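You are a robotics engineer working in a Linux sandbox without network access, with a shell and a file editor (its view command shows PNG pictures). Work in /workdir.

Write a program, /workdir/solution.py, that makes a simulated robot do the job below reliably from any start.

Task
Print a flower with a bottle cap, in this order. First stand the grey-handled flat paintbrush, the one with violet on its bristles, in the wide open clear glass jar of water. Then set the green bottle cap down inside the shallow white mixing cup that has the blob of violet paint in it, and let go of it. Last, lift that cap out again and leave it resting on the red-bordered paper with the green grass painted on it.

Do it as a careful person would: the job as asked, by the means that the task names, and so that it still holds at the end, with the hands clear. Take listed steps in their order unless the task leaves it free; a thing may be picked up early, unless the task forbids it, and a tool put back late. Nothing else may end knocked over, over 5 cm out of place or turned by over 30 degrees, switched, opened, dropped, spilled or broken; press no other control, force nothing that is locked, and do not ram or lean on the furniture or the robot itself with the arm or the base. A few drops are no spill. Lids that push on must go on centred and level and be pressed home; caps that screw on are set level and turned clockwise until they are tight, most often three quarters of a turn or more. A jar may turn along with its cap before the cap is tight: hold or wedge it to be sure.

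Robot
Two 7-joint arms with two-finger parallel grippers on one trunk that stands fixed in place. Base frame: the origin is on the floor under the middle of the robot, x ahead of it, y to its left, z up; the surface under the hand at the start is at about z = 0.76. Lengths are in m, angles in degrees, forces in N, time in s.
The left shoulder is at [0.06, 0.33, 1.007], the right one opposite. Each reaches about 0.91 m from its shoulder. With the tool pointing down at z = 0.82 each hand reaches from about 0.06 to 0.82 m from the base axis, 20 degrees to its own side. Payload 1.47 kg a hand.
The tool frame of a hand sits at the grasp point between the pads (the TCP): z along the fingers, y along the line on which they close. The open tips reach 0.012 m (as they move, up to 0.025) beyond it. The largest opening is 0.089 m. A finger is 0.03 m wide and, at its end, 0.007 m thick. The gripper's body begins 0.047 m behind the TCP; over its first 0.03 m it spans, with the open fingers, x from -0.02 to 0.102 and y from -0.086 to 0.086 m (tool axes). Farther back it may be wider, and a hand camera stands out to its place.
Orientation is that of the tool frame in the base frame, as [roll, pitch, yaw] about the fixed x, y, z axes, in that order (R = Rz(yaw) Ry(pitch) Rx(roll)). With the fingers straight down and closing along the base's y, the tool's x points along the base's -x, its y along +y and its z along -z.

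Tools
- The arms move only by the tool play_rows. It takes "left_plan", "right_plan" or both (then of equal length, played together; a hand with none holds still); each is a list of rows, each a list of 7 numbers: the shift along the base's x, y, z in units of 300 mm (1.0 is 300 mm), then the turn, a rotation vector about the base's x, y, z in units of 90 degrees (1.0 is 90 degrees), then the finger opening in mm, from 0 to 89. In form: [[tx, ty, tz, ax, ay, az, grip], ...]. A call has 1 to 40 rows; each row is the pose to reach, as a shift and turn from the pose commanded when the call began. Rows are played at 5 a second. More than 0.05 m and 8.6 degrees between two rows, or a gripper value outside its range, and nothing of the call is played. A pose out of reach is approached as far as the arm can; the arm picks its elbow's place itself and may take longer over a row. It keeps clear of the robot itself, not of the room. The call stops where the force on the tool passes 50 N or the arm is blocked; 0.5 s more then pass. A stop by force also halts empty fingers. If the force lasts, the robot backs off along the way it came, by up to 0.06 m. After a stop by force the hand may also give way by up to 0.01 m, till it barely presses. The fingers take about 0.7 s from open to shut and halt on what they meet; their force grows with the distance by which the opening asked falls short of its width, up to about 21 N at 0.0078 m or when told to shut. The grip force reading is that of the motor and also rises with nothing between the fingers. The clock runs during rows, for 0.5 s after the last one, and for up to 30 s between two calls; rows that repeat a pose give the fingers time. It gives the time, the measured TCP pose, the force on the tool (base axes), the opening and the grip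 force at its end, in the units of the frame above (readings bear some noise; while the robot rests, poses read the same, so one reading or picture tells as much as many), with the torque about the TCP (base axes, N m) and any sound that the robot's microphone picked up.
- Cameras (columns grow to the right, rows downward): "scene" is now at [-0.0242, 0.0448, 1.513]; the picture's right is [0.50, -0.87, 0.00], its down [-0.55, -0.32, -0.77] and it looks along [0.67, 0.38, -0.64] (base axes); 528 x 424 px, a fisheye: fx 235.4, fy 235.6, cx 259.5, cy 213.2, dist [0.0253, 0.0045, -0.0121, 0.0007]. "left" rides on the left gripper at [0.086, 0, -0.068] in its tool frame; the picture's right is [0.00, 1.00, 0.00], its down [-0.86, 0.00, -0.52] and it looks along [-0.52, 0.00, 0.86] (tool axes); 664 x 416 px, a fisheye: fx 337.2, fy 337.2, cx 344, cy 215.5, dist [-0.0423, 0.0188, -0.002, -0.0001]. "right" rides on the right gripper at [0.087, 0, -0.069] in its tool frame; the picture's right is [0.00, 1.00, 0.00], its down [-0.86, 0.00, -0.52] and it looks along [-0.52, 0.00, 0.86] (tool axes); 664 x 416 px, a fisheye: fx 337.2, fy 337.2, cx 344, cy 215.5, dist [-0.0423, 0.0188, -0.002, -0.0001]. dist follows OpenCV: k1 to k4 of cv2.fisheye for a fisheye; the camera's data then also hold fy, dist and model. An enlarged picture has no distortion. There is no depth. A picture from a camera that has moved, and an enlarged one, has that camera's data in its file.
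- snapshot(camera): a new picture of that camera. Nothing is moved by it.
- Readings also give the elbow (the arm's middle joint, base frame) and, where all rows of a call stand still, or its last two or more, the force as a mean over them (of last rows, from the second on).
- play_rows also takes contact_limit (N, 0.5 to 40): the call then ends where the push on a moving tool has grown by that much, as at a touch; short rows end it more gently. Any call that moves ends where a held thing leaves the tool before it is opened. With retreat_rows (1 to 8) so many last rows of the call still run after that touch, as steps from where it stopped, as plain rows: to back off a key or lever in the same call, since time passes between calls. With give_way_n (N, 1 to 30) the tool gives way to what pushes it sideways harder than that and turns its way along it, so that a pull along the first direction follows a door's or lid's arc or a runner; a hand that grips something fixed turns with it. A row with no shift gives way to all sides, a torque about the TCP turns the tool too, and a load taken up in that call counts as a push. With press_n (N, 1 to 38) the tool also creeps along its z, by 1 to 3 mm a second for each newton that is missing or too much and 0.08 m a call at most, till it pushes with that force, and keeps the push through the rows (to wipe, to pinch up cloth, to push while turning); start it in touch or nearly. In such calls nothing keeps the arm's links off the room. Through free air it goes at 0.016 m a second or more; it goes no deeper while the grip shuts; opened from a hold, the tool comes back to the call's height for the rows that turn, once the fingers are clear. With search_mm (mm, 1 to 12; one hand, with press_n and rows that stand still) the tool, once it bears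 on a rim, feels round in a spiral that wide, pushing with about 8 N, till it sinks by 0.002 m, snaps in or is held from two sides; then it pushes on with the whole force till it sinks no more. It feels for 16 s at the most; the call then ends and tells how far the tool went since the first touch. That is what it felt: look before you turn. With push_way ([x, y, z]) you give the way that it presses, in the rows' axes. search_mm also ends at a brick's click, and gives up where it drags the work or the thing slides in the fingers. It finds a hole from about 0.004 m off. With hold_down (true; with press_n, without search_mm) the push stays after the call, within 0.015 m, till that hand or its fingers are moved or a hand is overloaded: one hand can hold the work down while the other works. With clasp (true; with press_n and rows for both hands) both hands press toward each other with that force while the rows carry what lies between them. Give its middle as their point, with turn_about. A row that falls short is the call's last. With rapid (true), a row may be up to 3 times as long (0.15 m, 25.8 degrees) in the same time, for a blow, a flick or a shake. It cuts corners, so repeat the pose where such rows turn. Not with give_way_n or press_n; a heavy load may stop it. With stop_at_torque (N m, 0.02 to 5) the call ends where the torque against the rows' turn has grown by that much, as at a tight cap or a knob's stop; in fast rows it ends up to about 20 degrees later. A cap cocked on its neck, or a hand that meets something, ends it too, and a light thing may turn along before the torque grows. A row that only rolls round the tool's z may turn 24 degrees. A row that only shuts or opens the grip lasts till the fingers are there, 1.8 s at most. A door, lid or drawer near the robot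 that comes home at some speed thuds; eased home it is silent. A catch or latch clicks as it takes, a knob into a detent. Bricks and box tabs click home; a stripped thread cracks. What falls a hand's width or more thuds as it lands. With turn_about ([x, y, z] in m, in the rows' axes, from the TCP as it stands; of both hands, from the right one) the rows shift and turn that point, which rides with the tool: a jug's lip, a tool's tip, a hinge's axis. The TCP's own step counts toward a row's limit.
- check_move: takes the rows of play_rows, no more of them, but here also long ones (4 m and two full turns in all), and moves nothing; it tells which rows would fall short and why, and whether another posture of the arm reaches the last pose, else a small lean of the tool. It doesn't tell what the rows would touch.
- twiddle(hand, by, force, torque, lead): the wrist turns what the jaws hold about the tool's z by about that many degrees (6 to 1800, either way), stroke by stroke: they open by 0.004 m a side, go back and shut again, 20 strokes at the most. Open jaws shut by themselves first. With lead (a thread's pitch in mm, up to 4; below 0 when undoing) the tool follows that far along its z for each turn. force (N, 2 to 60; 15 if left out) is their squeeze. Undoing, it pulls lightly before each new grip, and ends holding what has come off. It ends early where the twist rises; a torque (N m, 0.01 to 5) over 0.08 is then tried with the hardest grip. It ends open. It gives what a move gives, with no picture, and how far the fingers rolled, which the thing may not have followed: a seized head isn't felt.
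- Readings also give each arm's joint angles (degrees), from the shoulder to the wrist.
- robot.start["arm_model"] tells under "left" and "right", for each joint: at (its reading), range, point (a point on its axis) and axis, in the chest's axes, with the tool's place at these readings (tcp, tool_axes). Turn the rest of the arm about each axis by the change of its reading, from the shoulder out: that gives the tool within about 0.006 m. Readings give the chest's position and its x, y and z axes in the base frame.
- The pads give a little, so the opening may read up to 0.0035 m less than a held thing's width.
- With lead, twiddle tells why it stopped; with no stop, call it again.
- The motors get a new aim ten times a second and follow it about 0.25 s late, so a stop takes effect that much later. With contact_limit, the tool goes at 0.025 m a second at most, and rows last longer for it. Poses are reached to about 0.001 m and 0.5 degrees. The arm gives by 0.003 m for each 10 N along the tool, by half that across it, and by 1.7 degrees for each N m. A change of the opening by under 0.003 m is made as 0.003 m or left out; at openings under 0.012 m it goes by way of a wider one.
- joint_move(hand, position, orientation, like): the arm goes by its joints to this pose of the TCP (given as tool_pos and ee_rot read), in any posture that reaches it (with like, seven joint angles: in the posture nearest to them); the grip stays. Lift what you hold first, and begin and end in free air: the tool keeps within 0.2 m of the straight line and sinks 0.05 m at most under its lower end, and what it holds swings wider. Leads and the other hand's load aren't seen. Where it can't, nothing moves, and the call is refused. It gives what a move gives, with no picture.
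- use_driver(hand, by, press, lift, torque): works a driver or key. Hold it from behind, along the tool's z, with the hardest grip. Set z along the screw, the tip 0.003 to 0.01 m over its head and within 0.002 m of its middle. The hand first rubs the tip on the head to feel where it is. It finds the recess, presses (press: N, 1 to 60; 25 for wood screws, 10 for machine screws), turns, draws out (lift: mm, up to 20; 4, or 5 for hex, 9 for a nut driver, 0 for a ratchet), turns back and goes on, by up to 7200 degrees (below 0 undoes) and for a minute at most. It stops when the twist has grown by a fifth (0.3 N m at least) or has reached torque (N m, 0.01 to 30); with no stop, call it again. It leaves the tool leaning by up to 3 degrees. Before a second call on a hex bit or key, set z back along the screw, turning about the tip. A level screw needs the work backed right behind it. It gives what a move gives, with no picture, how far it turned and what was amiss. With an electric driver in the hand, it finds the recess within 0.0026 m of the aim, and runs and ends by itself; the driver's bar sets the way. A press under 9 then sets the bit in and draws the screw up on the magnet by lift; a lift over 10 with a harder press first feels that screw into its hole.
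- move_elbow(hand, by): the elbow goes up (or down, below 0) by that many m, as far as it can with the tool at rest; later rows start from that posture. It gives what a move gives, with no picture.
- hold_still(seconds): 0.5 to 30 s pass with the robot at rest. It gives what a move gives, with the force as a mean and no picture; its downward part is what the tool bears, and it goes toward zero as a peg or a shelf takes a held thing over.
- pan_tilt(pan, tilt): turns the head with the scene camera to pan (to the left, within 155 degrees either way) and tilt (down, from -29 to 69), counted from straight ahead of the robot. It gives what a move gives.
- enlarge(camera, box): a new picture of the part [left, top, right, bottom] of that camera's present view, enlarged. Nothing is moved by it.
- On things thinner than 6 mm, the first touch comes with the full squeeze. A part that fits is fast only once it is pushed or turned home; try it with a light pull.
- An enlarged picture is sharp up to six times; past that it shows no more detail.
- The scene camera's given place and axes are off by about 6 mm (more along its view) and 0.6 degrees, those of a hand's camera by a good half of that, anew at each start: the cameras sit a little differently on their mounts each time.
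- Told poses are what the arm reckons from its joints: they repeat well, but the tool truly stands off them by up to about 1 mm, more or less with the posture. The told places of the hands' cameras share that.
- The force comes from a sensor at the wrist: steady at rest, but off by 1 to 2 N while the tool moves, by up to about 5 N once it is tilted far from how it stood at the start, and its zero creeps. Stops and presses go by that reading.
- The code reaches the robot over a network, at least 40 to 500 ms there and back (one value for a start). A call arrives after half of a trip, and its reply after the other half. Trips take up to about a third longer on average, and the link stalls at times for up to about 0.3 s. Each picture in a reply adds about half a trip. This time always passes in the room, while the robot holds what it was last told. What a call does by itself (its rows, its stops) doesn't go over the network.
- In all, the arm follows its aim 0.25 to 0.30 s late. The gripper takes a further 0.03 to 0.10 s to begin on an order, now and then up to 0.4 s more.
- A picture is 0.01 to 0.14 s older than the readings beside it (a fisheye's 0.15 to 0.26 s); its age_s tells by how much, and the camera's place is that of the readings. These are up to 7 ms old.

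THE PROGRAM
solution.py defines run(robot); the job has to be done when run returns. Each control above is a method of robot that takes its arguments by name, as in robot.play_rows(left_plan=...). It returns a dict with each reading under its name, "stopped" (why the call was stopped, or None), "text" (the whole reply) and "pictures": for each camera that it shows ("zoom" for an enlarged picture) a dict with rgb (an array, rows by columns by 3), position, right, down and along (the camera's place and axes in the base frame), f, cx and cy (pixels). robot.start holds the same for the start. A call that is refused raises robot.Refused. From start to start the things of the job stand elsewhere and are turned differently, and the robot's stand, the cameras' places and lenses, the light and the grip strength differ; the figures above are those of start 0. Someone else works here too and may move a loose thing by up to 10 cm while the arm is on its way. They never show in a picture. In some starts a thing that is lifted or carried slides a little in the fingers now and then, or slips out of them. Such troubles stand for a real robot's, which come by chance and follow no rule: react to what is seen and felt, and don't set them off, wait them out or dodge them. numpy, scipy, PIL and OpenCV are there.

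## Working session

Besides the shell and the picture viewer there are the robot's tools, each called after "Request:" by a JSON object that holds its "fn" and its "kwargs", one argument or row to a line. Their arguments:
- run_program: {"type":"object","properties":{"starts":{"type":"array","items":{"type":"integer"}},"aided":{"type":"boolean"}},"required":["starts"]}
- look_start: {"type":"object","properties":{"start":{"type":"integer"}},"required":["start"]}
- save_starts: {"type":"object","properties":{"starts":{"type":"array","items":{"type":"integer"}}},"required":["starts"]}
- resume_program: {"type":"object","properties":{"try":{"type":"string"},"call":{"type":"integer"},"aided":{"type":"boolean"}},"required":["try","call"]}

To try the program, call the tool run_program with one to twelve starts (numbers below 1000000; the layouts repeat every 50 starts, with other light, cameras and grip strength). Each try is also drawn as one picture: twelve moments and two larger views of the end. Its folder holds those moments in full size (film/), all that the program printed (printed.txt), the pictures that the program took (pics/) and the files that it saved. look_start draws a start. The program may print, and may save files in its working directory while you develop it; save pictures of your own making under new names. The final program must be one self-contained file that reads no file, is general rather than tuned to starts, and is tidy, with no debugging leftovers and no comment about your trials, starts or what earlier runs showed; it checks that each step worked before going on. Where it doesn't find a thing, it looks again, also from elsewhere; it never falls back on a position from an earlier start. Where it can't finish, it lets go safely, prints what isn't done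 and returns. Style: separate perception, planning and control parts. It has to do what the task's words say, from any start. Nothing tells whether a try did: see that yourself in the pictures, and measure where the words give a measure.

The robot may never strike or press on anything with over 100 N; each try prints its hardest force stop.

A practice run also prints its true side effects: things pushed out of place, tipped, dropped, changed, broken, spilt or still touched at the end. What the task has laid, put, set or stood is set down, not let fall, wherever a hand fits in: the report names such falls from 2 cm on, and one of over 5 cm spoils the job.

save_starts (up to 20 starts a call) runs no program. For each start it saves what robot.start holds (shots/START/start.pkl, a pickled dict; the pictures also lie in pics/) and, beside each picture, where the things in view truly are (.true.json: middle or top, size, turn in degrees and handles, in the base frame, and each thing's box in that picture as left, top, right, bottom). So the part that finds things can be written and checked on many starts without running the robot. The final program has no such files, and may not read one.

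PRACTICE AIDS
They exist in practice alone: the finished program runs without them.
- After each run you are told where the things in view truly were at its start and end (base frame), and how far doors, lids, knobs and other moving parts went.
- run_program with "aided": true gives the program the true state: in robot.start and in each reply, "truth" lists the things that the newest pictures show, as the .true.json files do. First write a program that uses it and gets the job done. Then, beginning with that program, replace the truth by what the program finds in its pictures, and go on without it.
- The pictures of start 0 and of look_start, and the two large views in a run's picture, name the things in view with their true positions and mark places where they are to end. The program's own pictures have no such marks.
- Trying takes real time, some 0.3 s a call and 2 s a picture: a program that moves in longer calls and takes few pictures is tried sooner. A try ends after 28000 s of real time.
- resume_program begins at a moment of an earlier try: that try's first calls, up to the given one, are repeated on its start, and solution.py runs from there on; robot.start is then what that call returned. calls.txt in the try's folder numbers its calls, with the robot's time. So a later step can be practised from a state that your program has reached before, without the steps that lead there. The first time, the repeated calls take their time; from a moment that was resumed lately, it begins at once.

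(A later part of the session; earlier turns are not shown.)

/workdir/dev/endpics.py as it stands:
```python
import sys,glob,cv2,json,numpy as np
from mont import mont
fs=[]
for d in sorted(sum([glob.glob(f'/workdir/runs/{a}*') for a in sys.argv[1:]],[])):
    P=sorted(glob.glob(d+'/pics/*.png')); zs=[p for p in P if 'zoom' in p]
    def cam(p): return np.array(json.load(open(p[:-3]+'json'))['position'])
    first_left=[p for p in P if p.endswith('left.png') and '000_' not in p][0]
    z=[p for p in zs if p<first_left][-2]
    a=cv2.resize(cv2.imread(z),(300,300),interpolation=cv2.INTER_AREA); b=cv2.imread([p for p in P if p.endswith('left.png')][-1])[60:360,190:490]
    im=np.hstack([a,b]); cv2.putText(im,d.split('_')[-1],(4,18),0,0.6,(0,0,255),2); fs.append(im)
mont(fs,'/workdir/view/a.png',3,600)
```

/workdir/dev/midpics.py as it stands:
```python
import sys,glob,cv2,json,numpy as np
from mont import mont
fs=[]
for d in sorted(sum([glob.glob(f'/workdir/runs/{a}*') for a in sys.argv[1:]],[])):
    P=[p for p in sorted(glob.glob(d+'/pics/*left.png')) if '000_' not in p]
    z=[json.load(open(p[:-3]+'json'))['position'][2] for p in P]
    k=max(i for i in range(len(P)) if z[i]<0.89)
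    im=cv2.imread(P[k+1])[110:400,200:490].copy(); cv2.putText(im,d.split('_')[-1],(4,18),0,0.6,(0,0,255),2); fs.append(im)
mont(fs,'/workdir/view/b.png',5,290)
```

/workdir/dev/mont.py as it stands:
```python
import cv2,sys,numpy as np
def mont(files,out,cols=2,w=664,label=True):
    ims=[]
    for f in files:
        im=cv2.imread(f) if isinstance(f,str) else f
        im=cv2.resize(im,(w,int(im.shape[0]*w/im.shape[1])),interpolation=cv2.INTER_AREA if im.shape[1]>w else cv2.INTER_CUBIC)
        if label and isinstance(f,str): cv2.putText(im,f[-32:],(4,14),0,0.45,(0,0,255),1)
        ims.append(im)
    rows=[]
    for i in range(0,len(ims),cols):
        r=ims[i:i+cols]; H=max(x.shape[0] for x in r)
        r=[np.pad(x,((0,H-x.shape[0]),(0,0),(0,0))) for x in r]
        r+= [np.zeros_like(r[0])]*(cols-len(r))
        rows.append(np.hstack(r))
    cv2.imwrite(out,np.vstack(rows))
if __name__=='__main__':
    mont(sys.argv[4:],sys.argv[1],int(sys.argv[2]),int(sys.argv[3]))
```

Request:
{"fn": "run_program", "kwargs": {
  "starts": [641944,250044,813031,467212,90533,374945,686807,129448,941026,558137,703915,36122]
}}

```text
start 641944: the program ran to its end; ended at 133 s after 82 calls; force stops 0; side effects: none; picture: runs/025_start641944/film.png
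truly, at the start (base frame, m): wide flat paintbrush middle [0.613, -0.071, 0.794], turned 66.0 degrees; water jar middle [0.839, -0.091, 0.804], turned 62.0 degrees; bottle cap middle [0.445, 0.137, 0.766], turned -46.0 degrees; mixing cup middle [0.633, -0.037, 0.775], turned -90.0 degrees; grass painting middle [0.661, 0.049, 0.76], its own corners [[0.587, 0.153, 0.76], [0.59, -0.058, 0.76], [0.738, -0.055, 0.76], [0.737, 0.155, 0.76]], 100% lying open; violet paint jar middle [0.655, 0.033, 0.779], turned -98.0 degrees; paint jar lid middle [0.69, 0.265, 0.765], turned -70.0 degrees
truly, at the end (base frame, m): wide flat paintbrush middle [0.821, -0.085, 0.845], turned -23.0 degrees; water jar middle [0.839, -0.091, 0.804], turned 62.0 degrees; bottle cap middle [0.686, 0.107, 0.767], turned -19.0 degrees; mixing cup middle [0.633, -0.038, 0.775], turned -90.0 degrees; grass painting middle [0.661, 0.049, 0.76], its own corners [[0.587, 0.152, 0.76], [0.59, -0.059, 0.76], [0.737, -0.055, 0.76], [0.737, 0.154, 0.76]], 100% lying open; sponge middle [0.63, -0.51, 0.776]; blank drawing sheet middle [0.645, 0.435, 0.76], its own corners [[0.564, 0.534, 0.76], [0.579, 0.325, 0.76], [0.726, 0.335, 0.76], [0.712, 0.545, 0.76]], 100% lying open; fine liner brush middle [0.67, -0.39, 0.77], turned 0.0 degrees; round paintbrush middle [0.672, -0.35, 0.771], turned 0.0 degrees; pen drawer middle [0.504, 0.43, 0.656], slid to 0.0 (shut 0.0, open 0.32)
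truly, parts that move: pen drawer slides from 0 (shut) to 320 (open) mm: 0 at the start, 0 to 0 on the way, 0 at the end; spare paint drawer slides from 0 (shut) to 320 (open) mm: 0 at the start, 0 to 0 on the way, 0 at the end
Done: stand the brush in the water jar
Done: set the cap down in the mixing cup
Done: leave the cap on the grass paper

start 250044: the program ran to its end; ended at 124 s after 84 calls; force stops 0; side effects: none; picture: runs/025_start250044/film.png
truly, at the start (base frame, m): wide flat paintbrush middle [0.613, -0.071, 0.794], turned 66.0 degrees; water jar middle [0.839, -0.091, 0.804], turned 62.0 degrees; bottle cap middle [0.445, 0.137, 0.766], turned -46.0 degrees; mixing cup middle [0.633, -0.037, 0.775], turned -90.0 degrees; grass painting middle [0.661, 0.049, 0.76], its own corners [[0.587, 0.153, 0.76], [0.59, -0.058, 0.76], [0.738, -0.055, 0.76], [0.737, 0.155, 0.76]], 100% lying open
truly, at the end (base frame, m): wide flat paintbrush middle [0.821, -0.085, 0.845], turned -13.0 degrees; water jar middle [0.839, -0.091, 0.804], turned 62.0 degrees; bottle cap middle [0.685, 0.106, 0.767], turned -37.0 degrees; mixing cup middle [0.632, -0.038, 0.775], turned -90.0 degrees; grass painting middle [0.661, 0.049, 0.76], its own corners [[0.587, 0.153, 0.76], [0.59, -0.058, 0.76], [0.738, -0.055, 0.76], [0.737, 0.155, 0.76]], 100% lying open; sponge middle [0.63, -0.51, 0.776]; blank drawing sheet middle [0.645, 0.435, 0.76], its own corners [[0.564, 0.534, 0.76], [0.579, 0.325, 0.76], [0.726, 0.335, 0.76], [0.712, 0.545, 0.76]], 100% lying open; fine liner brush middle [0.67, -0.39, 0.77], turned 0.0 degrees; round paintbrush middle [0.672, -0.35, 0.771], turned 0.0 degrees; pen drawer middle [0.504, 0.43, 0.656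], slid to 0.0 (shut 0.0, open 0.32)
truly, parts that move: pen drawer slides from 0 (shut) to 320 (open) mm: 0 at the start, 0 to 0 on the way, 0 at the end; spare paint drawer slides from 0 (shut) to 320 (open) mm: 0 at the start, 0 to 0 on the way, 0 at the end
Done: stand the brush in the water jar
Done: set the cap down in the mixing cup
Done: leave the cap on the grass paper

start 813031: the program ran to its end; ended at 137 s after 91 calls; force stops 0; side effects: none; picture: runs/025_start813031/film.png
truly, at the start (base frame, m): wide flat paintbrush middle [0.513, -0.121, 0.794], turned 66.0 degrees; water jar middle [0.936, -0.249, 0.804], turned -42.0 degrees; bottle cap middle [0.31, 0.295, 0.766], turned 39.0 degrees; mixing cup middle [0.533, -0.087, 0.775], turned -90.0 degrees; grass painting middle [0.561, 0.0, 0.76], its own corners [[0.487, 0.103, 0.76], [0.49, -0.108, 0.76], [0.638, -0.104, 0.76], [0.637, 0.105, 0.76]], 100% lying open; violet paint jar middle [0.555, -0.017, 0.779], turned -98.0 degrees; spare mixing cup middle [0.56, -0.305, 0.775], turned -50.0 degrees; paint jar lid middle [0.59, 0.215, 0.765], turned -70.0 degrees; paint jar lid middle [0.665, 0.185, 0.794], turned -80.0 degrees
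truly, at the end (base frame, m): water jar middle [0.936, -0.249, 0.804], turned -42.0 degrees; bottle cap middle [0.588, 0.056, 0.767], turned 68.0 degrees; mixing cup middle [0.533, -0.087, 0.775], turned -90.0 degrees; grass painting middle [0.561, 0.0, 0.76], its own corners [[0.488, 0.104, 0.76], [0.491, -0.107, 0.76], [0.638, -0.104, 0.76], [0.637, 0.106, 0.76]], 100% lying open; blank drawing sheet middle [0.545, 0.385, 0.76], its own corners [[0.464, 0.485, 0.76], [0.479, 0.275, 0.76], [0.626, 0.285, 0.76], [0.611, 0.495, 0.76]], 100% lying open; fine liner brush middle [0.571, -0.44, 0.77], turned 0.0 degrees; sponge middle [0.53, -0.56, 0.776]; round paintbrush middle [0.572, -0.4, 0.771], turned 0.0 degrees; spare mixing cup middle [0.56, -0.305, 0.775], turned -50.0 degrees; brush rest middle [0.625, -0.42, 0.77], turned -90.0 degrees; postcard-size canvas board middle [0.515, 0.625, 0.762], turned -95.0 degrees; paint jar lid middle [0.59, 0.215, 0.765], turned -70.0 degrees; pen cap middle [0.625, 0.593, 0.766], turned 5.0 degrees
truly, parts that move: desk fan vanes turns from 0 (shut) to 180 (open) degrees: 0 at the start, 0 to 0 on the way, 0 at the end
Done: stand the brush in the water jar
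Done: set the cap down in the mixing cup
Done: leave the cap on the grass paper

start 467212: the program ran to its end; ended at 120 s after 81 calls; force stops 0; side effects: none; picture: runs/025_start467212/film.png
truly, at the start (base frame, m): wide flat paintbrush middle [0.613, -0.121, 0.794], turned 66.0 degrees; water jar middle [0.779, -0.312, 0.804], turned 61.0 degrees; bottle cap middle [0.462, 0.213, 0.766], turned 44.0 degrees; mixing cup middle [0.633, -0.087, 0.775], turned -90.0 degrees; grass painting middle [0.661, -0.001, 0.76], its own corners [[0.587, 0.103, 0.76], [0.59, -0.108, 0.76], [0.738, -0.105, 0.76], [0.737, 0.105, 0.76]], 100% lying open; violet paint jar middle [0.655, -0.017, 0.779], turned -98.0 degrees; paint jar lid middle [0.69, 0.215, 0.765], turned -70.0 degrees
truly, at the end (base frame, m): water jar middle [0.779, -0.312, 0.804], turned 61.0 degrees; bottle cap middle [0.688, 0.058, 0.767], turned 0.0 degrees; mixing cup middle [0.633, -0.09, 0.775], turned -91.0 degrees; grass painting middle [0.66, -0.002, 0.76], its own corners [[0.586, 0.101, 0.76], [0.59, -0.11, 0.76], [0.738, -0.106, 0.76], [0.736, 0.104, 0.76]], 100% lying open; sponge middle [0.63, -0.56, 0.776]; blank drawing sheet middle [0.645, 0.385, 0.76], its own corners [[0.564, 0.484, 0.76], [0.579, 0.275, 0.76], [0.726, 0.285, 0.76], [0.712, 0.495, 0.76]], 100% lying open; fine liner brush middle [0.67, -0.44, 0.77], turned 0.0 degrees; round paintbrush middle [0.672, -0.4, 0.771], turned 0.0 degrees; spare mixing cup middle [0.66, -0.305, 0.775], turned -50.0 degrees; spare paint drawer middle [0.503, -0.38, 0.656], slid to 0.0 (shut 0.0, open 0.32); pen drawer middle [0.504, 0.38, 0.656], slid to 0.0 (shut 0.0, open 0.32)
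truly, parts that move: pen drawer slides from 0 (shut) to 320 (open) mm: 0 at the start, 0 to 0 on the way, 0 at the end; spare paint drawer slides from 0 (shut) to 320 (open) mm: 0 at the start, 0 to 0 on the way, 0 at the end
Done: stand the brush in the water jar
Done: set the cap down in the mixing cup
Done: leave the cap on the grass paper

start 90533: the program ran to its end; ended at 130 s after 87 calls; force stops 0; side effects: none; picture: runs/025_start90533/film.png
truly, at the start (base frame, m): wide flat paintbrush middle [0.513, -0.121, 0.794], turned 66.0 degrees; water jar middle [0.92, -0.19, 0.804], turned 6.0 degrees; bottle cap middle [0.282, 0.245, 0.766], turned -79.0 degrees; mixing cup middle [0.533, -0.087, 0.775], turned -90.0 degrees; grass painting middle [0.561, -0.001, 0.76], its own corners [[0.487, 0.103, 0.76], [0.49, -0.108, 0.76], [0.638, -0.105, 0.76], [0.637, 0.105, 0.76]], 100% lying open; spare mixing cup middle [0.56, -0.305, 0.775], turned -50.0 degrees; violet paint jar middle [0.555, -0.017, 0.779], turned -98.0 degrees; round paintbrush middle [0.572, -0.4, 0.771], turned 0.0 degrees; fine liner brush middle [0.57, -0.44, 0.77], turned 0.0 degrees; brush rest middle [0.625, -0.42, 0.77], turned -90.0 degrees; paint jar lid middle [0.59, 0.215, 0.765], turned -70.0 degrees
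truly, at the end (base frame, m): water jar middle [0.92, -0.19, 0.804], turned 6.0 degrees; bottle cap middle [0.59, 0.059, 0.767], turned -45.0 degrees; mixing cup middle [0.537, -0.087, 0.775], turned -89.0 degrees; grass painting middle [0.561, -0.001, 0.76], its own corners [[0.487, 0.103, 0.76], [0.49, -0.108, 0.76], [0.638, -0.105, 0.76], [0.637, 0.105, 0.76]], 100% lying open; blank drawing sheet middle [0.545, 0.385, 0.76], its own corners [[0.464, 0.484, 0.76], [0.479, 0.275, 0.76], [0.626, 0.285, 0.76], [0.612, 0.495, 0.76]], 100% lying open; fine liner brush middle [0.57, -0.44, 0.77], turned 0.0 degrees; sponge middle [0.53, -0.56, 0.776]; round paintbrush middle [0.572, -0.4, 0.771], turned 0.0 degrees; spare mixing cup middle [0.56, -0.305, 0.775], turned -50.0 degrees; postcard-size canvas board middle [0.515, 0.625, 0.762], turned -95.0 degrees; brush rest middle [0.625, -0.42, 0.77], turned -90.0 degrees; paint jar lid middle [0.59, 0.215, 0.765], turned -70.0 degrees; pen cap middle [0.625, 0.593, 0.766], turned 5.0 degrees
truly, parts that move: desk fan vanes turns from 0 (shut) to 180 (open) degrees: 0 at the start, 0 to 0 on the way, 0 at the end
Done: stand the brush in the water jar
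Done: set the cap down in the mixing cup
Done: leave the cap on the grass paper

start 374945: the program ran to its end; ended at 142 s after 82 calls; force stops 0; side effects: none; picture: runs/025_start374945/film.png
truly, at the start (base frame, m): wide flat paintbrush middle [0.613, -0.071, 0.794], turned 66.0 degrees; water jar middle [0.869, -0.109, 0.804], turned -38.0 degrees; bottle cap middle [0.471, 0.16, 0.766], turned -27.0 degrees; mixing cup middle [0.633, -0.037, 0.775], turned -90.0 degrees; grass painting middle [0.661, 0.05, 0.76], its own corners [[0.587, 0.153, 0.76], [0.59, -0.058, 0.76], [0.738, -0.054, 0.76], [0.737, 0.155, 0.76]], 100% lying open; violet paint jar middle [0.655, 0.033, 0.779], turned -98.0 degrees
truly, at the end (base frame, m): wide flat paintbrush middle [0.85, -0.106, 0.845], turned -3.0 degrees; water jar middle [0.869, -0.109, 0.804], turned -38.0 degrees; bottle cap middle [0.688, 0.106, 0.767], turned -38.0 degrees; mixing cup middle [0.632, -0.038, 0.775], turned -90.0 degrees; grass painting middle [0.661, 0.05, 0.76], its own corners [[0.587, 0.153, 0.76], [0.591, -0.058, 0.76], [0.738, -0.054, 0.76], [0.737, 0.155, 0.76]], 100% lying open; sponge middle [0.63, -0.51, 0.776]; blank drawing sheet middle [0.645, 0.435, 0.76], its own corners [[0.564, 0.535, 0.76], [0.579, 0.325, 0.76], [0.726, 0.335, 0.76], [0.711, 0.545, 0.76]], 100% lying open; fine liner brush middle [0.671, -0.39, 0.77], turned 0.0 degrees; pen drawer middle [0.504, 0.43, 0.656], slid to 0.0 (shut 0.0, open 0.32); round paintbrush middle [0.672, -0.35, 0.771], turned 0.0 degrees
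truly, parts that move: pen drawer slides from 0 (shut) to 320 (open) mm: 0 at the start, 0 to 0 on the way, 0 at the end; spare paint drawer slides from 0 (shut) to 320 (open) mm: 0 at the start, 0 to 0 on the way, 0 at the end
Done: stand the brush in the water jar
Done: set the cap down in the mixing cup
Done: leave the cap on the grass paper

start 686807: the program ran to its end; ended at 130 s after 85 calls; force stops 0; side effects: none; picture: runs/025_start686807/film.png
truly, at the start (base frame, m): wide flat paintbrush middle [0.563, -0.021, 0.794], turned 66.0 degrees; water jar middle [0.814, -0.345, 0.804], turned -95.0 degrees; bottle cap middle [0.479, 0.101, 0.766], turned 120.0 degrees; mixing cup middle [0.583, 0.013, 0.775], turned -90.0 degrees; grass painting middle [0.611, 0.099, 0.76], its own corners [[0.537, 0.203, 0.76], [0.54, -0.008, 0.76], [0.688, -0.005, 0.76], [0.687, 0.205, 0.76]], 100% lying open; spare mixing cup middle [0.61, -0.205, 0.775], turned -50.0 degrees
truly, at the end (base frame, m): wide flat paintbrush middle [0.828, -0.359, 0.845], turned 127.0 degrees; water jar middle [0.814, -0.345, 0.804], turned -95.0 degrees; bottle cap middle [0.64, 0.157, 0.767], turned 172.0 degrees; mixing cup middle [0.584, 0.013, 0.775], turned -90.0 degrees; grass painting middle [0.611, 0.1, 0.76], its own corners [[0.537, 0.203, 0.76], [0.541, -0.008, 0.76], [0.688, -0.004, 0.76], [0.687, 0.205, 0.76]], 100% lying open; sponge middle [0.58, -0.46, 0.776]; blank drawing sheet middle [0.595, 0.485, 0.76], its own corners [[0.514, 0.584, 0.76], [0.529, 0.375, 0.76], [0.676, 0.385, 0.76], [0.662, 0.595, 0.76]], 100% lying open; fine liner brush middle [0.62, -0.34, 0.77], turned 0.0 degrees; round paintbrush middle [0.622, -0.3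, 0.771], turned 0.0 degrees; paint jar lid middle [0.64, 0.315, 0.765], turned -70.0 degrees; pen drawer middle [0.454, 0.48, 0.656], slid to 0.0 (shut 0.0, open 0.32)
truly, parts that move: pen drawer slides from 0 (shut) to 320 (open) mm: 0 at the start, 0 to 0 on the way, 0 at the end; spare paint drawer slides from 0 (shut) to 320 (open) mm: 0 at the start, 0 to 0 on the way, 0 at the end
Done: stand the brush in the water jar
Done: set the cap down in the mixing cup
Done: leave the cap on the grass paper

start 129448: the program ran to its end; ended at 164 s after 88 calls; force stops 0; side effects: none; picture: runs/025_start129448/film.png
truly, at the start (base frame, m): wide flat paintbrush middle [0.513, -0.071, 0.794], turned 66.0 degrees; water jar middle [0.721, -0.337, 0.804], turned -20.0 degrees; bottle cap middle [0.31, 0.175, 0.766], turned -24.0 degrees; mixing cup middle [0.533, -0.037, 0.775], turned -90.0 degrees; grass painting middle [0.561, 0.049, 0.76], its own corners [[0.487, 0.153, 0.76], [0.49, -0.058, 0.76], [0.638, -0.055, 0.76], [0.637, 0.155, 0.76]], 100% lying open; violet paint jar middle [0.555, 0.033, 0.779], turned -98.0 degrees; spare mixing cup middle [0.56, -0.255, 0.775], turned -50.0 degrees; paint jar lid middle [0.59, 0.265, 0.765], turned -70.0 degrees; paint jar lid middle [0.665, 0.235, 0.794], turned -80.0 degrees; white paint jar middle [0.665, 0.235, 0.779], turned -80.0 degrees; round paintbrush middle [0.572, -0.35, 0.771], turned 0.0 degrees
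truly, at the end (base frame, m): water jar middle [0.721, -0.337, 0.804], turned -20.0 degrees; bottle cap middle [0.59, 0.108, 0.767], turned 7.0 degrees; mixing cup middle [0.534, -0.037, 0.775], turned -91.0 degrees; grass painting middle [0.561, 0.049, 0.76], its own corners [[0.487, 0.152, 0.76], [0.49, -0.059, 0.76], [0.637, -0.055, 0.76], [0.637, 0.154, 0.76]], 100% lying open; sponge middle [0.53, -0.51, 0.776]; blank drawing sheet middle [0.545, 0.435, 0.76], its own corners [[0.464, 0.534, 0.76], [0.479, 0.325, 0.76], [0.626, 0.335, 0.76], [0.612, 0.545, 0.76]], 100% lying open; fine liner brush middle [0.57, -0.39, 0.77], turned 0.0 degrees; round paintbrush middle [0.572, -0.35, 0.771], turned 0.0 degrees; spare mixing cup middle [0.56, -0.255, 0.775], turned -50.0 degrees; brush rest middle [0.625, -0.37, 0.77], turned -90.0 degrees; paint jar lid middle [0.59, 0.265, 0.765], turned -70.0 degrees; postcard-size canvas board middle [0.515, 0.675, 0.762], turned -95.0 degrees
Done: stand the brush in the water jar
Done: set the cap down in the mixing cup
Done: leave the cap on the grass paper

start 941026: the program ran to its end; ended at 129 s after 82 calls; force stops 0; side effects: none; picture: runs/025_start941026/film.png
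truly, at the start (base frame, m): wide flat paintbrush middle [0.613, -0.121, 0.794], turned 66.0 degrees; water jar middle [0.866, -0.151, 0.804], turned 84.0 degrees; bottle cap middle [0.452, 0.269, 0.766], turned 23.0 degrees; mixing cup middle [0.633, -0.087, 0.775], turned -90.0 degrees; grass painting middle [0.661, -0.001, 0.76], its own corners [[0.587, 0.103, 0.76], [0.59, -0.108, 0.76], [0.738, -0.105, 0.76], [0.737, 0.105, 0.76]], 100% lying open
truly, at the end (base frame, m): wide flat paintbrush middle [0.848, -0.144, 0.845], turned -21.0 degrees; water jar middle [0.866, -0.151, 0.804], turned 84.0 degrees; bottle cap middle [0.689, 0.056, 0.767], turned 5.0 degrees; mixing cup middle [0.633, -0.088, 0.775], turned -90.0 degrees; grass painting middle [0.66, -0.001, 0.76], its own corners [[0.587, 0.102, 0.76], [0.59, -0.109, 0.76], [0.737, -0.105, 0.76], [0.737, 0.104, 0.76]], 100% lying open; sponge middle [0.63, -0.56, 0.776]; blank drawing sheet middle [0.645, 0.385, 0.76], its own corners [[0.564, 0.484, 0.76], [0.579, 0.275, 0.76], [0.726, 0.285, 0.76], [0.712, 0.495, 0.76]], 100% lying open; fine liner brush middle [0.67, -0.44, 0.77], turned 0.0 degrees; round paintbrush middle [0.672, -0.4, 0.771], turned 0.0 degrees; spare mixing cup middle [0.66, -0.305, 0.775], turned -50.0 degrees; spare paint drawer middle [0.503, -0.38, 0.656], slid to 0.0 (shut 0.0, open 0.32); pen drawer middle [0.504, 0.38, 0.656], slid to 0.0 (shut 0.0, open 0.32)
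truly, parts that move: pen drawer slides from 0 (shut) to 320 (open) mm: 0 at the start, 0 to 0 on the way, 0 at the end; spare paint drawer slides from 0 (shut) to 320 (open) mm: 0 at the start, 0 to 0 on the way, 0 at the end
Done: stand the brush in the water jar
Done: set the cap down in the mixing cup
Done: leave the cap on the grass paper

start 558137: the program ran to its end; ended at 135 s after 88 calls; force stops 0; side effects: none; picture: runs/025_start558137/film.png
truly, at the start (base frame, m): wide flat paintbrush middle [0.563, -0.121, 0.794], turned 66.0 degrees; water jar middle [0.778, -0.383, 0.804], turned -55.0 degrees; bottle cap middle [0.378, 0.26, 0.766], turned 6.0 degrees; mixing cup middle [0.583, -0.087, 0.775], turned -90.0 degrees; grass painting middle [0.611, -0.001, 0.76], its own corners [[0.537, 0.103, 0.76], [0.54, -0.108, 0.76], [0.688, -0.105, 0.76], [0.687, 0.105, 0.76]], 100% lying open; violet paint jar middle [0.605, -0.017, 0.779], turned -98.0 degrees; paint jar lid middle [0.64, 0.215, 0.765], turned -70.0 degrees
truly, at the end (base frame, m): wide flat paintbrush middle [0.795, -0.392, 0.845], turned 162.0 degrees; water jar middle [0.778, -0.383, 0.804], turned -55.0 degrees; bottle cap middle [0.639, 0.059, 0.767], turned 33.0 degrees; mixing cup middle [0.582, -0.087, 0.775], turned -90.0 degrees; grass painting middle [0.611, -0.001, 0.76], its own corners [[0.537, 0.103, 0.76], [0.54, -0.108, 0.76], [0.688, -0.105, 0.76], [0.687, 0.105, 0.76]], 100% lying open; blank drawing sheet middle [0.595, 0.385, 0.76], its own corners [[0.514, 0.484, 0.76], [0.529, 0.275, 0.76], [0.676, 0.285, 0.76], [0.662, 0.495, 0.76]], 100% lying open; sponge middle [0.58, -0.56, 0.776]; fine liner brush middle [0.62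, -0.44, 0.77], turned 0.0 degrees; round paintbrush middle [0.622, -0.4, 0.771], turned 0.0 degrees; spare mixing cup middle [0.61, -0.305, 0.775], turned -50.0 degrees; postcard-size canvas board middle [0.565, 0.625, 0.762], turned -95.0 degrees; pen drawer middle [0.454, 0.38, 0.656], slid to 0.0 (shut 0.0, open 0.32); brush rest middle [0.675, -0.42, 0.77], turned -90.0 degrees
truly, parts that move: pen drawer slides from 0 (shut) to 320 (open) mm: 0 at the start, 0 to 0 on the way, 0 at the end
Done: stand the brush in the water jar
Done: set the cap down in the mixing cup
Done: leave the cap on the grass paper

start 703915: the program ran to its end; ended at 131 s after 81 calls; force stops 0; side effects: none; picture: runs/025_start703915/film.png
truly, at the start (base frame, m): wide flat paintbrush middle [0.563, -0.071, 0.794], turned 66.0 degrees; water jar middle [0.776, -0.28, 0.804], turned 42.0 degrees; bottle cap middle [0.412, 0.158, 0.766], turned 155.0 degrees; mixing cup middle [0.583, -0.037, 0.775], turned -90.0 degrees; grass painting middle [0.611, 0.049, 0.76], its own corners [[0.537, 0.153, 0.76], [0.54, -0.058, 0.76], [0.688, -0.055, 0.76], [0.687, 0.155, 0.76]], 100% lying open; violet paint jar middle [0.605, 0.033, 0.779], turned -98.0 degrees
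truly, at the end (base frame, m): wide flat paintbrush middle [0.789, -0.294, 0.845], turned 132.0 degrees; water jar middle [0.776, -0.28, 0.804], turned 42.0 degrees; bottle cap middle [0.639, 0.107, 0.767], turned -126.0 degrees; mixing cup middle [0.584, -0.038, 0.775], turned -90.0 degrees; grass painting middle [0.611, 0.05, 0.76], its own corners [[0.537, 0.153, 0.76], [0.541, -0.058, 0.76], [0.688, -0.054, 0.76], [0.687, 0.155, 0.76]], 100% lying open; sponge middle [0.58, -0.51, 0.776]; blank drawing sheet middle [0.595, 0.435, 0.76], its own corners [[0.514, 0.534, 0.76], [0.529, 0.325, 0.76], [0.676, 0.335, 0.76], [0.662, 0.545, 0.76]], 100% lying open; fine liner brush middle [0.62, -0.39, 0.77], turned 0.0 degrees; round paintbrush middle [0.622, -0.35, 0.771], turned 0.0 degrees; spare mixing cup middle [0.61, -0.255, 0.775], turned -50.0 degrees; pen drawer middle [0.454, 0.43, 0.656], slid to 0.0 (shut 0.0, open 0.32); spare paint drawer middle [0.453, -0.33, 0.656], slid to 0.0 (shut 0.0, open 0.32); brush rest middle [0.675, -0.37, 0.77], turned -90.0 degrees
truly, parts that move: pen drawer slides from 0 (shut) to 320 (open) mm: 0 at the start, 0 to 0 on the way, 0 at the end; spare paint drawer slides from 0 (shut) to 320 (open) mm: 0 at the start, 0 to 0 on the way, 0 at the end
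Done: stand the brush in the water jar
Done: set the cap down in the mixing cup
Done: leave the cap on the grass paper

start 36122: the program ran to its end; ended at 133 s after 87 calls; force stops 0; side effects: none; picture: runs/025_start36122/film.png
truly, at the start (base frame, m): wide flat paintbrush middle [0.513, -0.121, 0.794], turned 66.0 degrees; water jar middle [0.938, -0.252, 0.804], turned 171.0 degrees; bottle cap middle [0.71, 0.353, 0.766], turned -36.0 degrees; mixing cup middle [0.533, -0.087, 0.775], turned -90.0 degrees; grass painting middle [0.561, -0.001, 0.76], its own corners [[0.487, 0.103, 0.76], [0.49, -0.108, 0.76], [0.638, -0.105, 0.76], [0.637, 0.105, 0.76]], 100% lying open; violet paint jar middle [0.555, -0.017, 0.779], turned -98.0 degrees; spare mixing cup middle [0.56, -0.305, 0.775], turned -50.0 degrees
truly, at the end (base frame, m): water jar middle [0.938, -0.252, 0.804], turned 171.0 degrees; bottle cap middle [0.588, 0.055, 0.767], turned -56.0 degrees; mixing cup middle [0.531, -0.088, 0.775], turned -90.0 degrees; grass painting middle [0.561, 0.0, 0.76], its own corners [[0.487, 0.103, 0.76], [0.49, -0.108, 0.76], [0.638, -0.104, 0.76], [0.637, 0.105, 0.76]], 100% lying open; blank drawing sheet middle [0.545, 0.385, 0.76], its own corners [[0.464, 0.484, 0.76], [0.479, 0.275, 0.76], [0.626, 0.285, 0.76], [0.612, 0.495, 0.76]], 100% lying open; fine liner brush middle [0.57, -0.44, 0.77], turned 0.0 degrees; sponge middle [0.53, -0.56, 0.776]; round paintbrush middle [0.572, -0.4, 0.771], turned 0.0 degrees; spare mixing cup middle [0.56, -0.305, 0.775], turned -50.0 degrees; brush rest middle [0.625, -0.42, 0.77], turned -90.0 degrees; postcard-size canvas board middle [0.515, 0.625, 0.762], turned -95.0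 degrees; paint jar lid middle [0.59, 0.215, 0.765], turned -70.0 degrees; pen cap middle [0.625, 0.593, 0.766], turned 5.0 degrees
truly, parts that move: desk fan vanes turns from 0 (shut) to 180 (open) degrees: 0 at the start, 0 to 0 on the way, 0 at the end; desk fan speed dial turns from 0 (shut) to 120 (open) degrees: 0 at the start, 0 to 0 on the way, 0 at the end
Done: stand the brush in the water jar
Done: set the cap down in the mixing cup
Done: leave the cap on the grass paper
```

```bash
cd /workdir/dev && python3 endpics.py 025 && python3 midpics.py 025 && cmp core.py ../solution.py && echo same
```

```text
same
```

View /workdir/view/a.png

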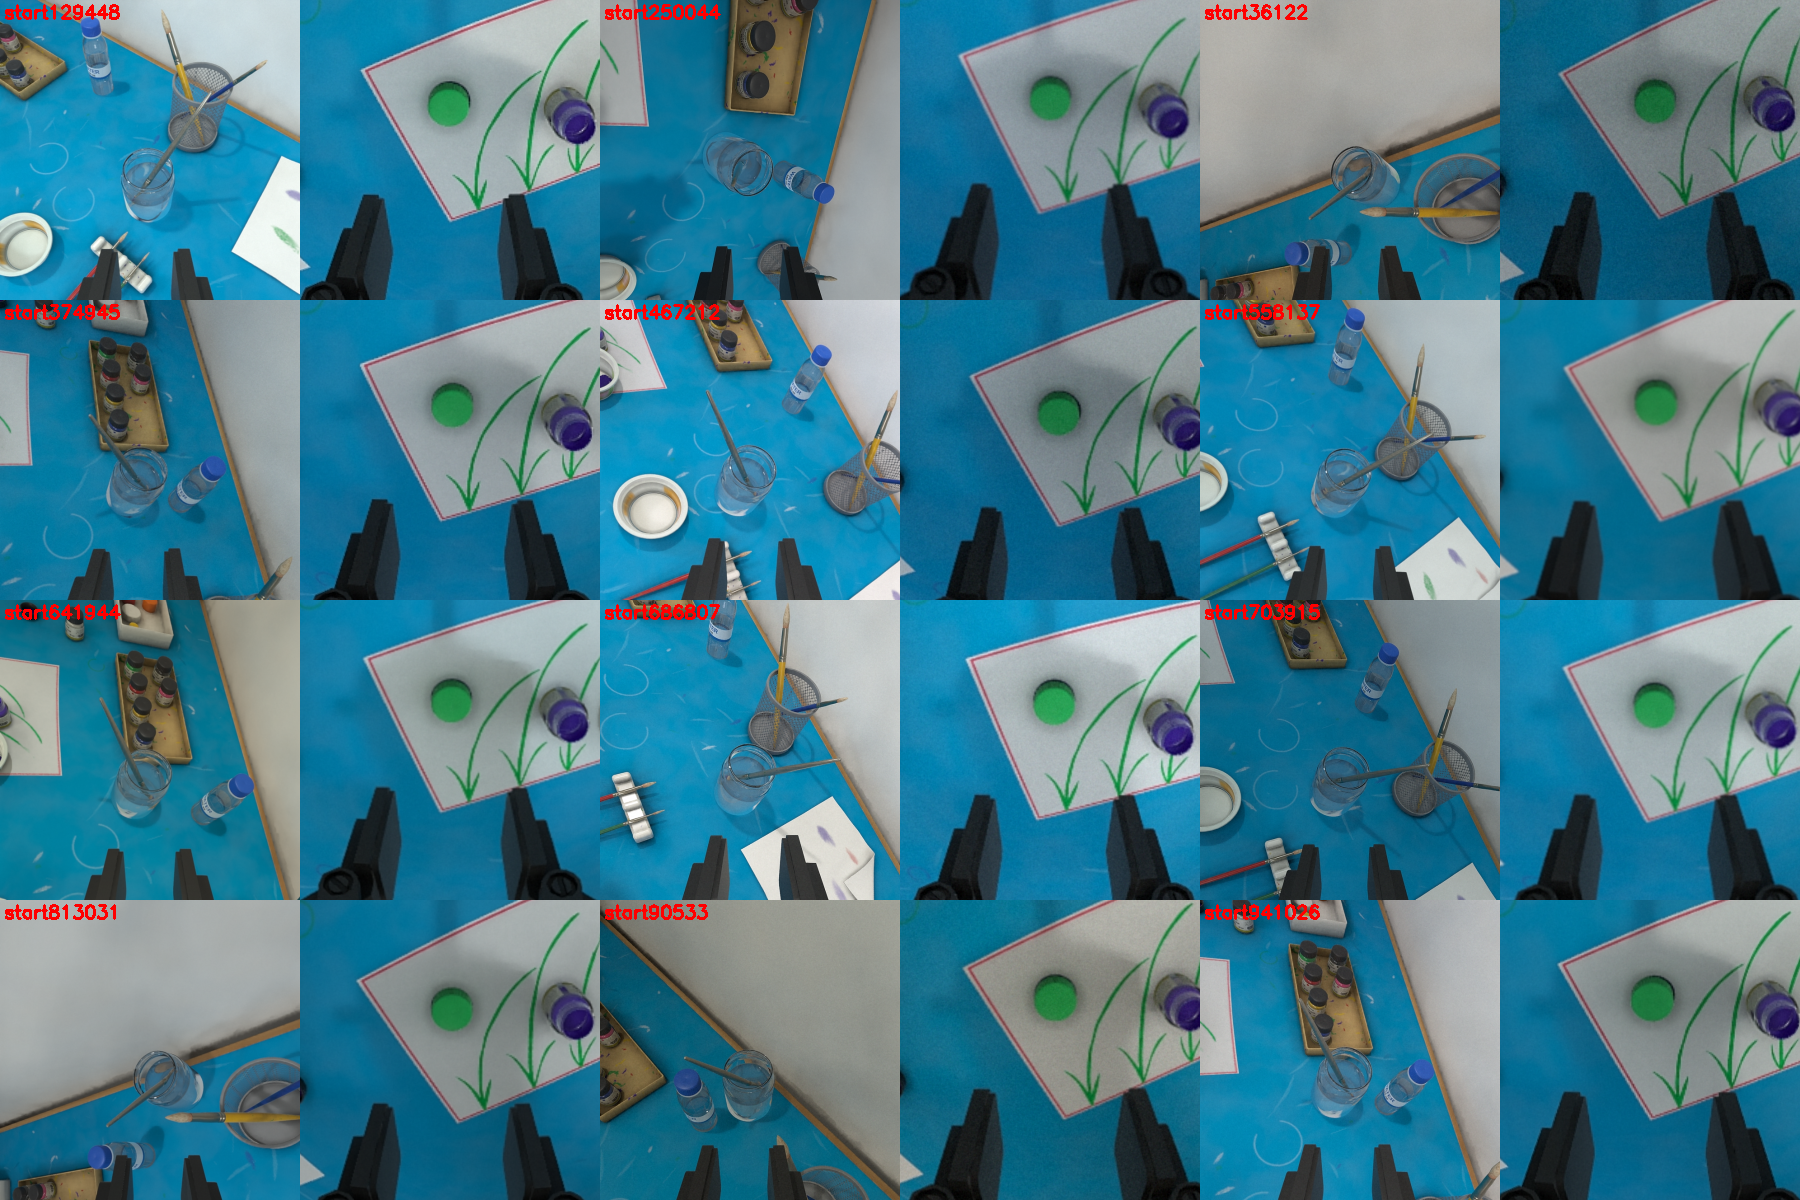

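View /workdir/view/b.png

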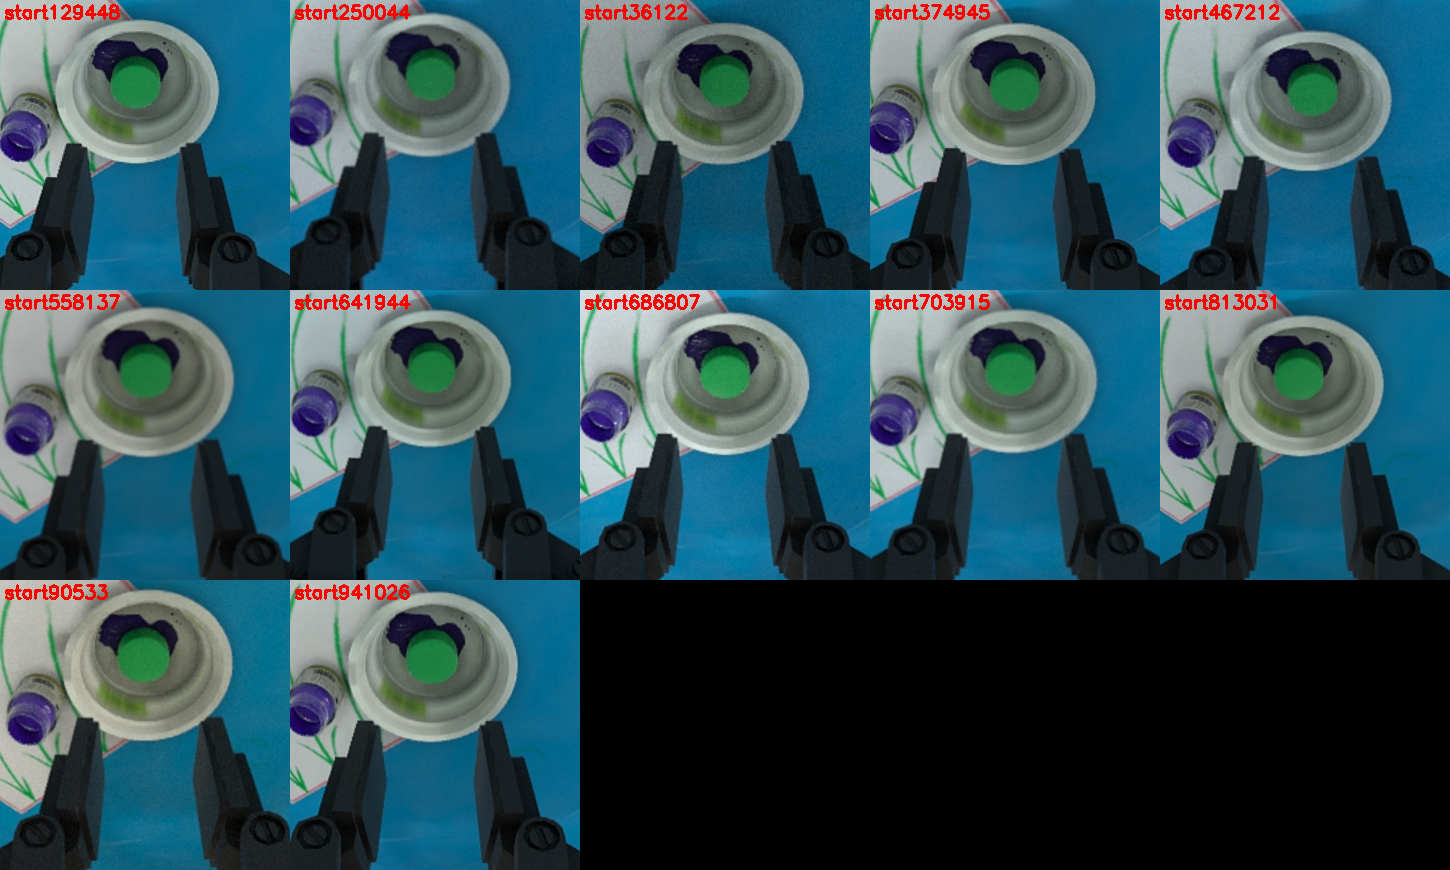

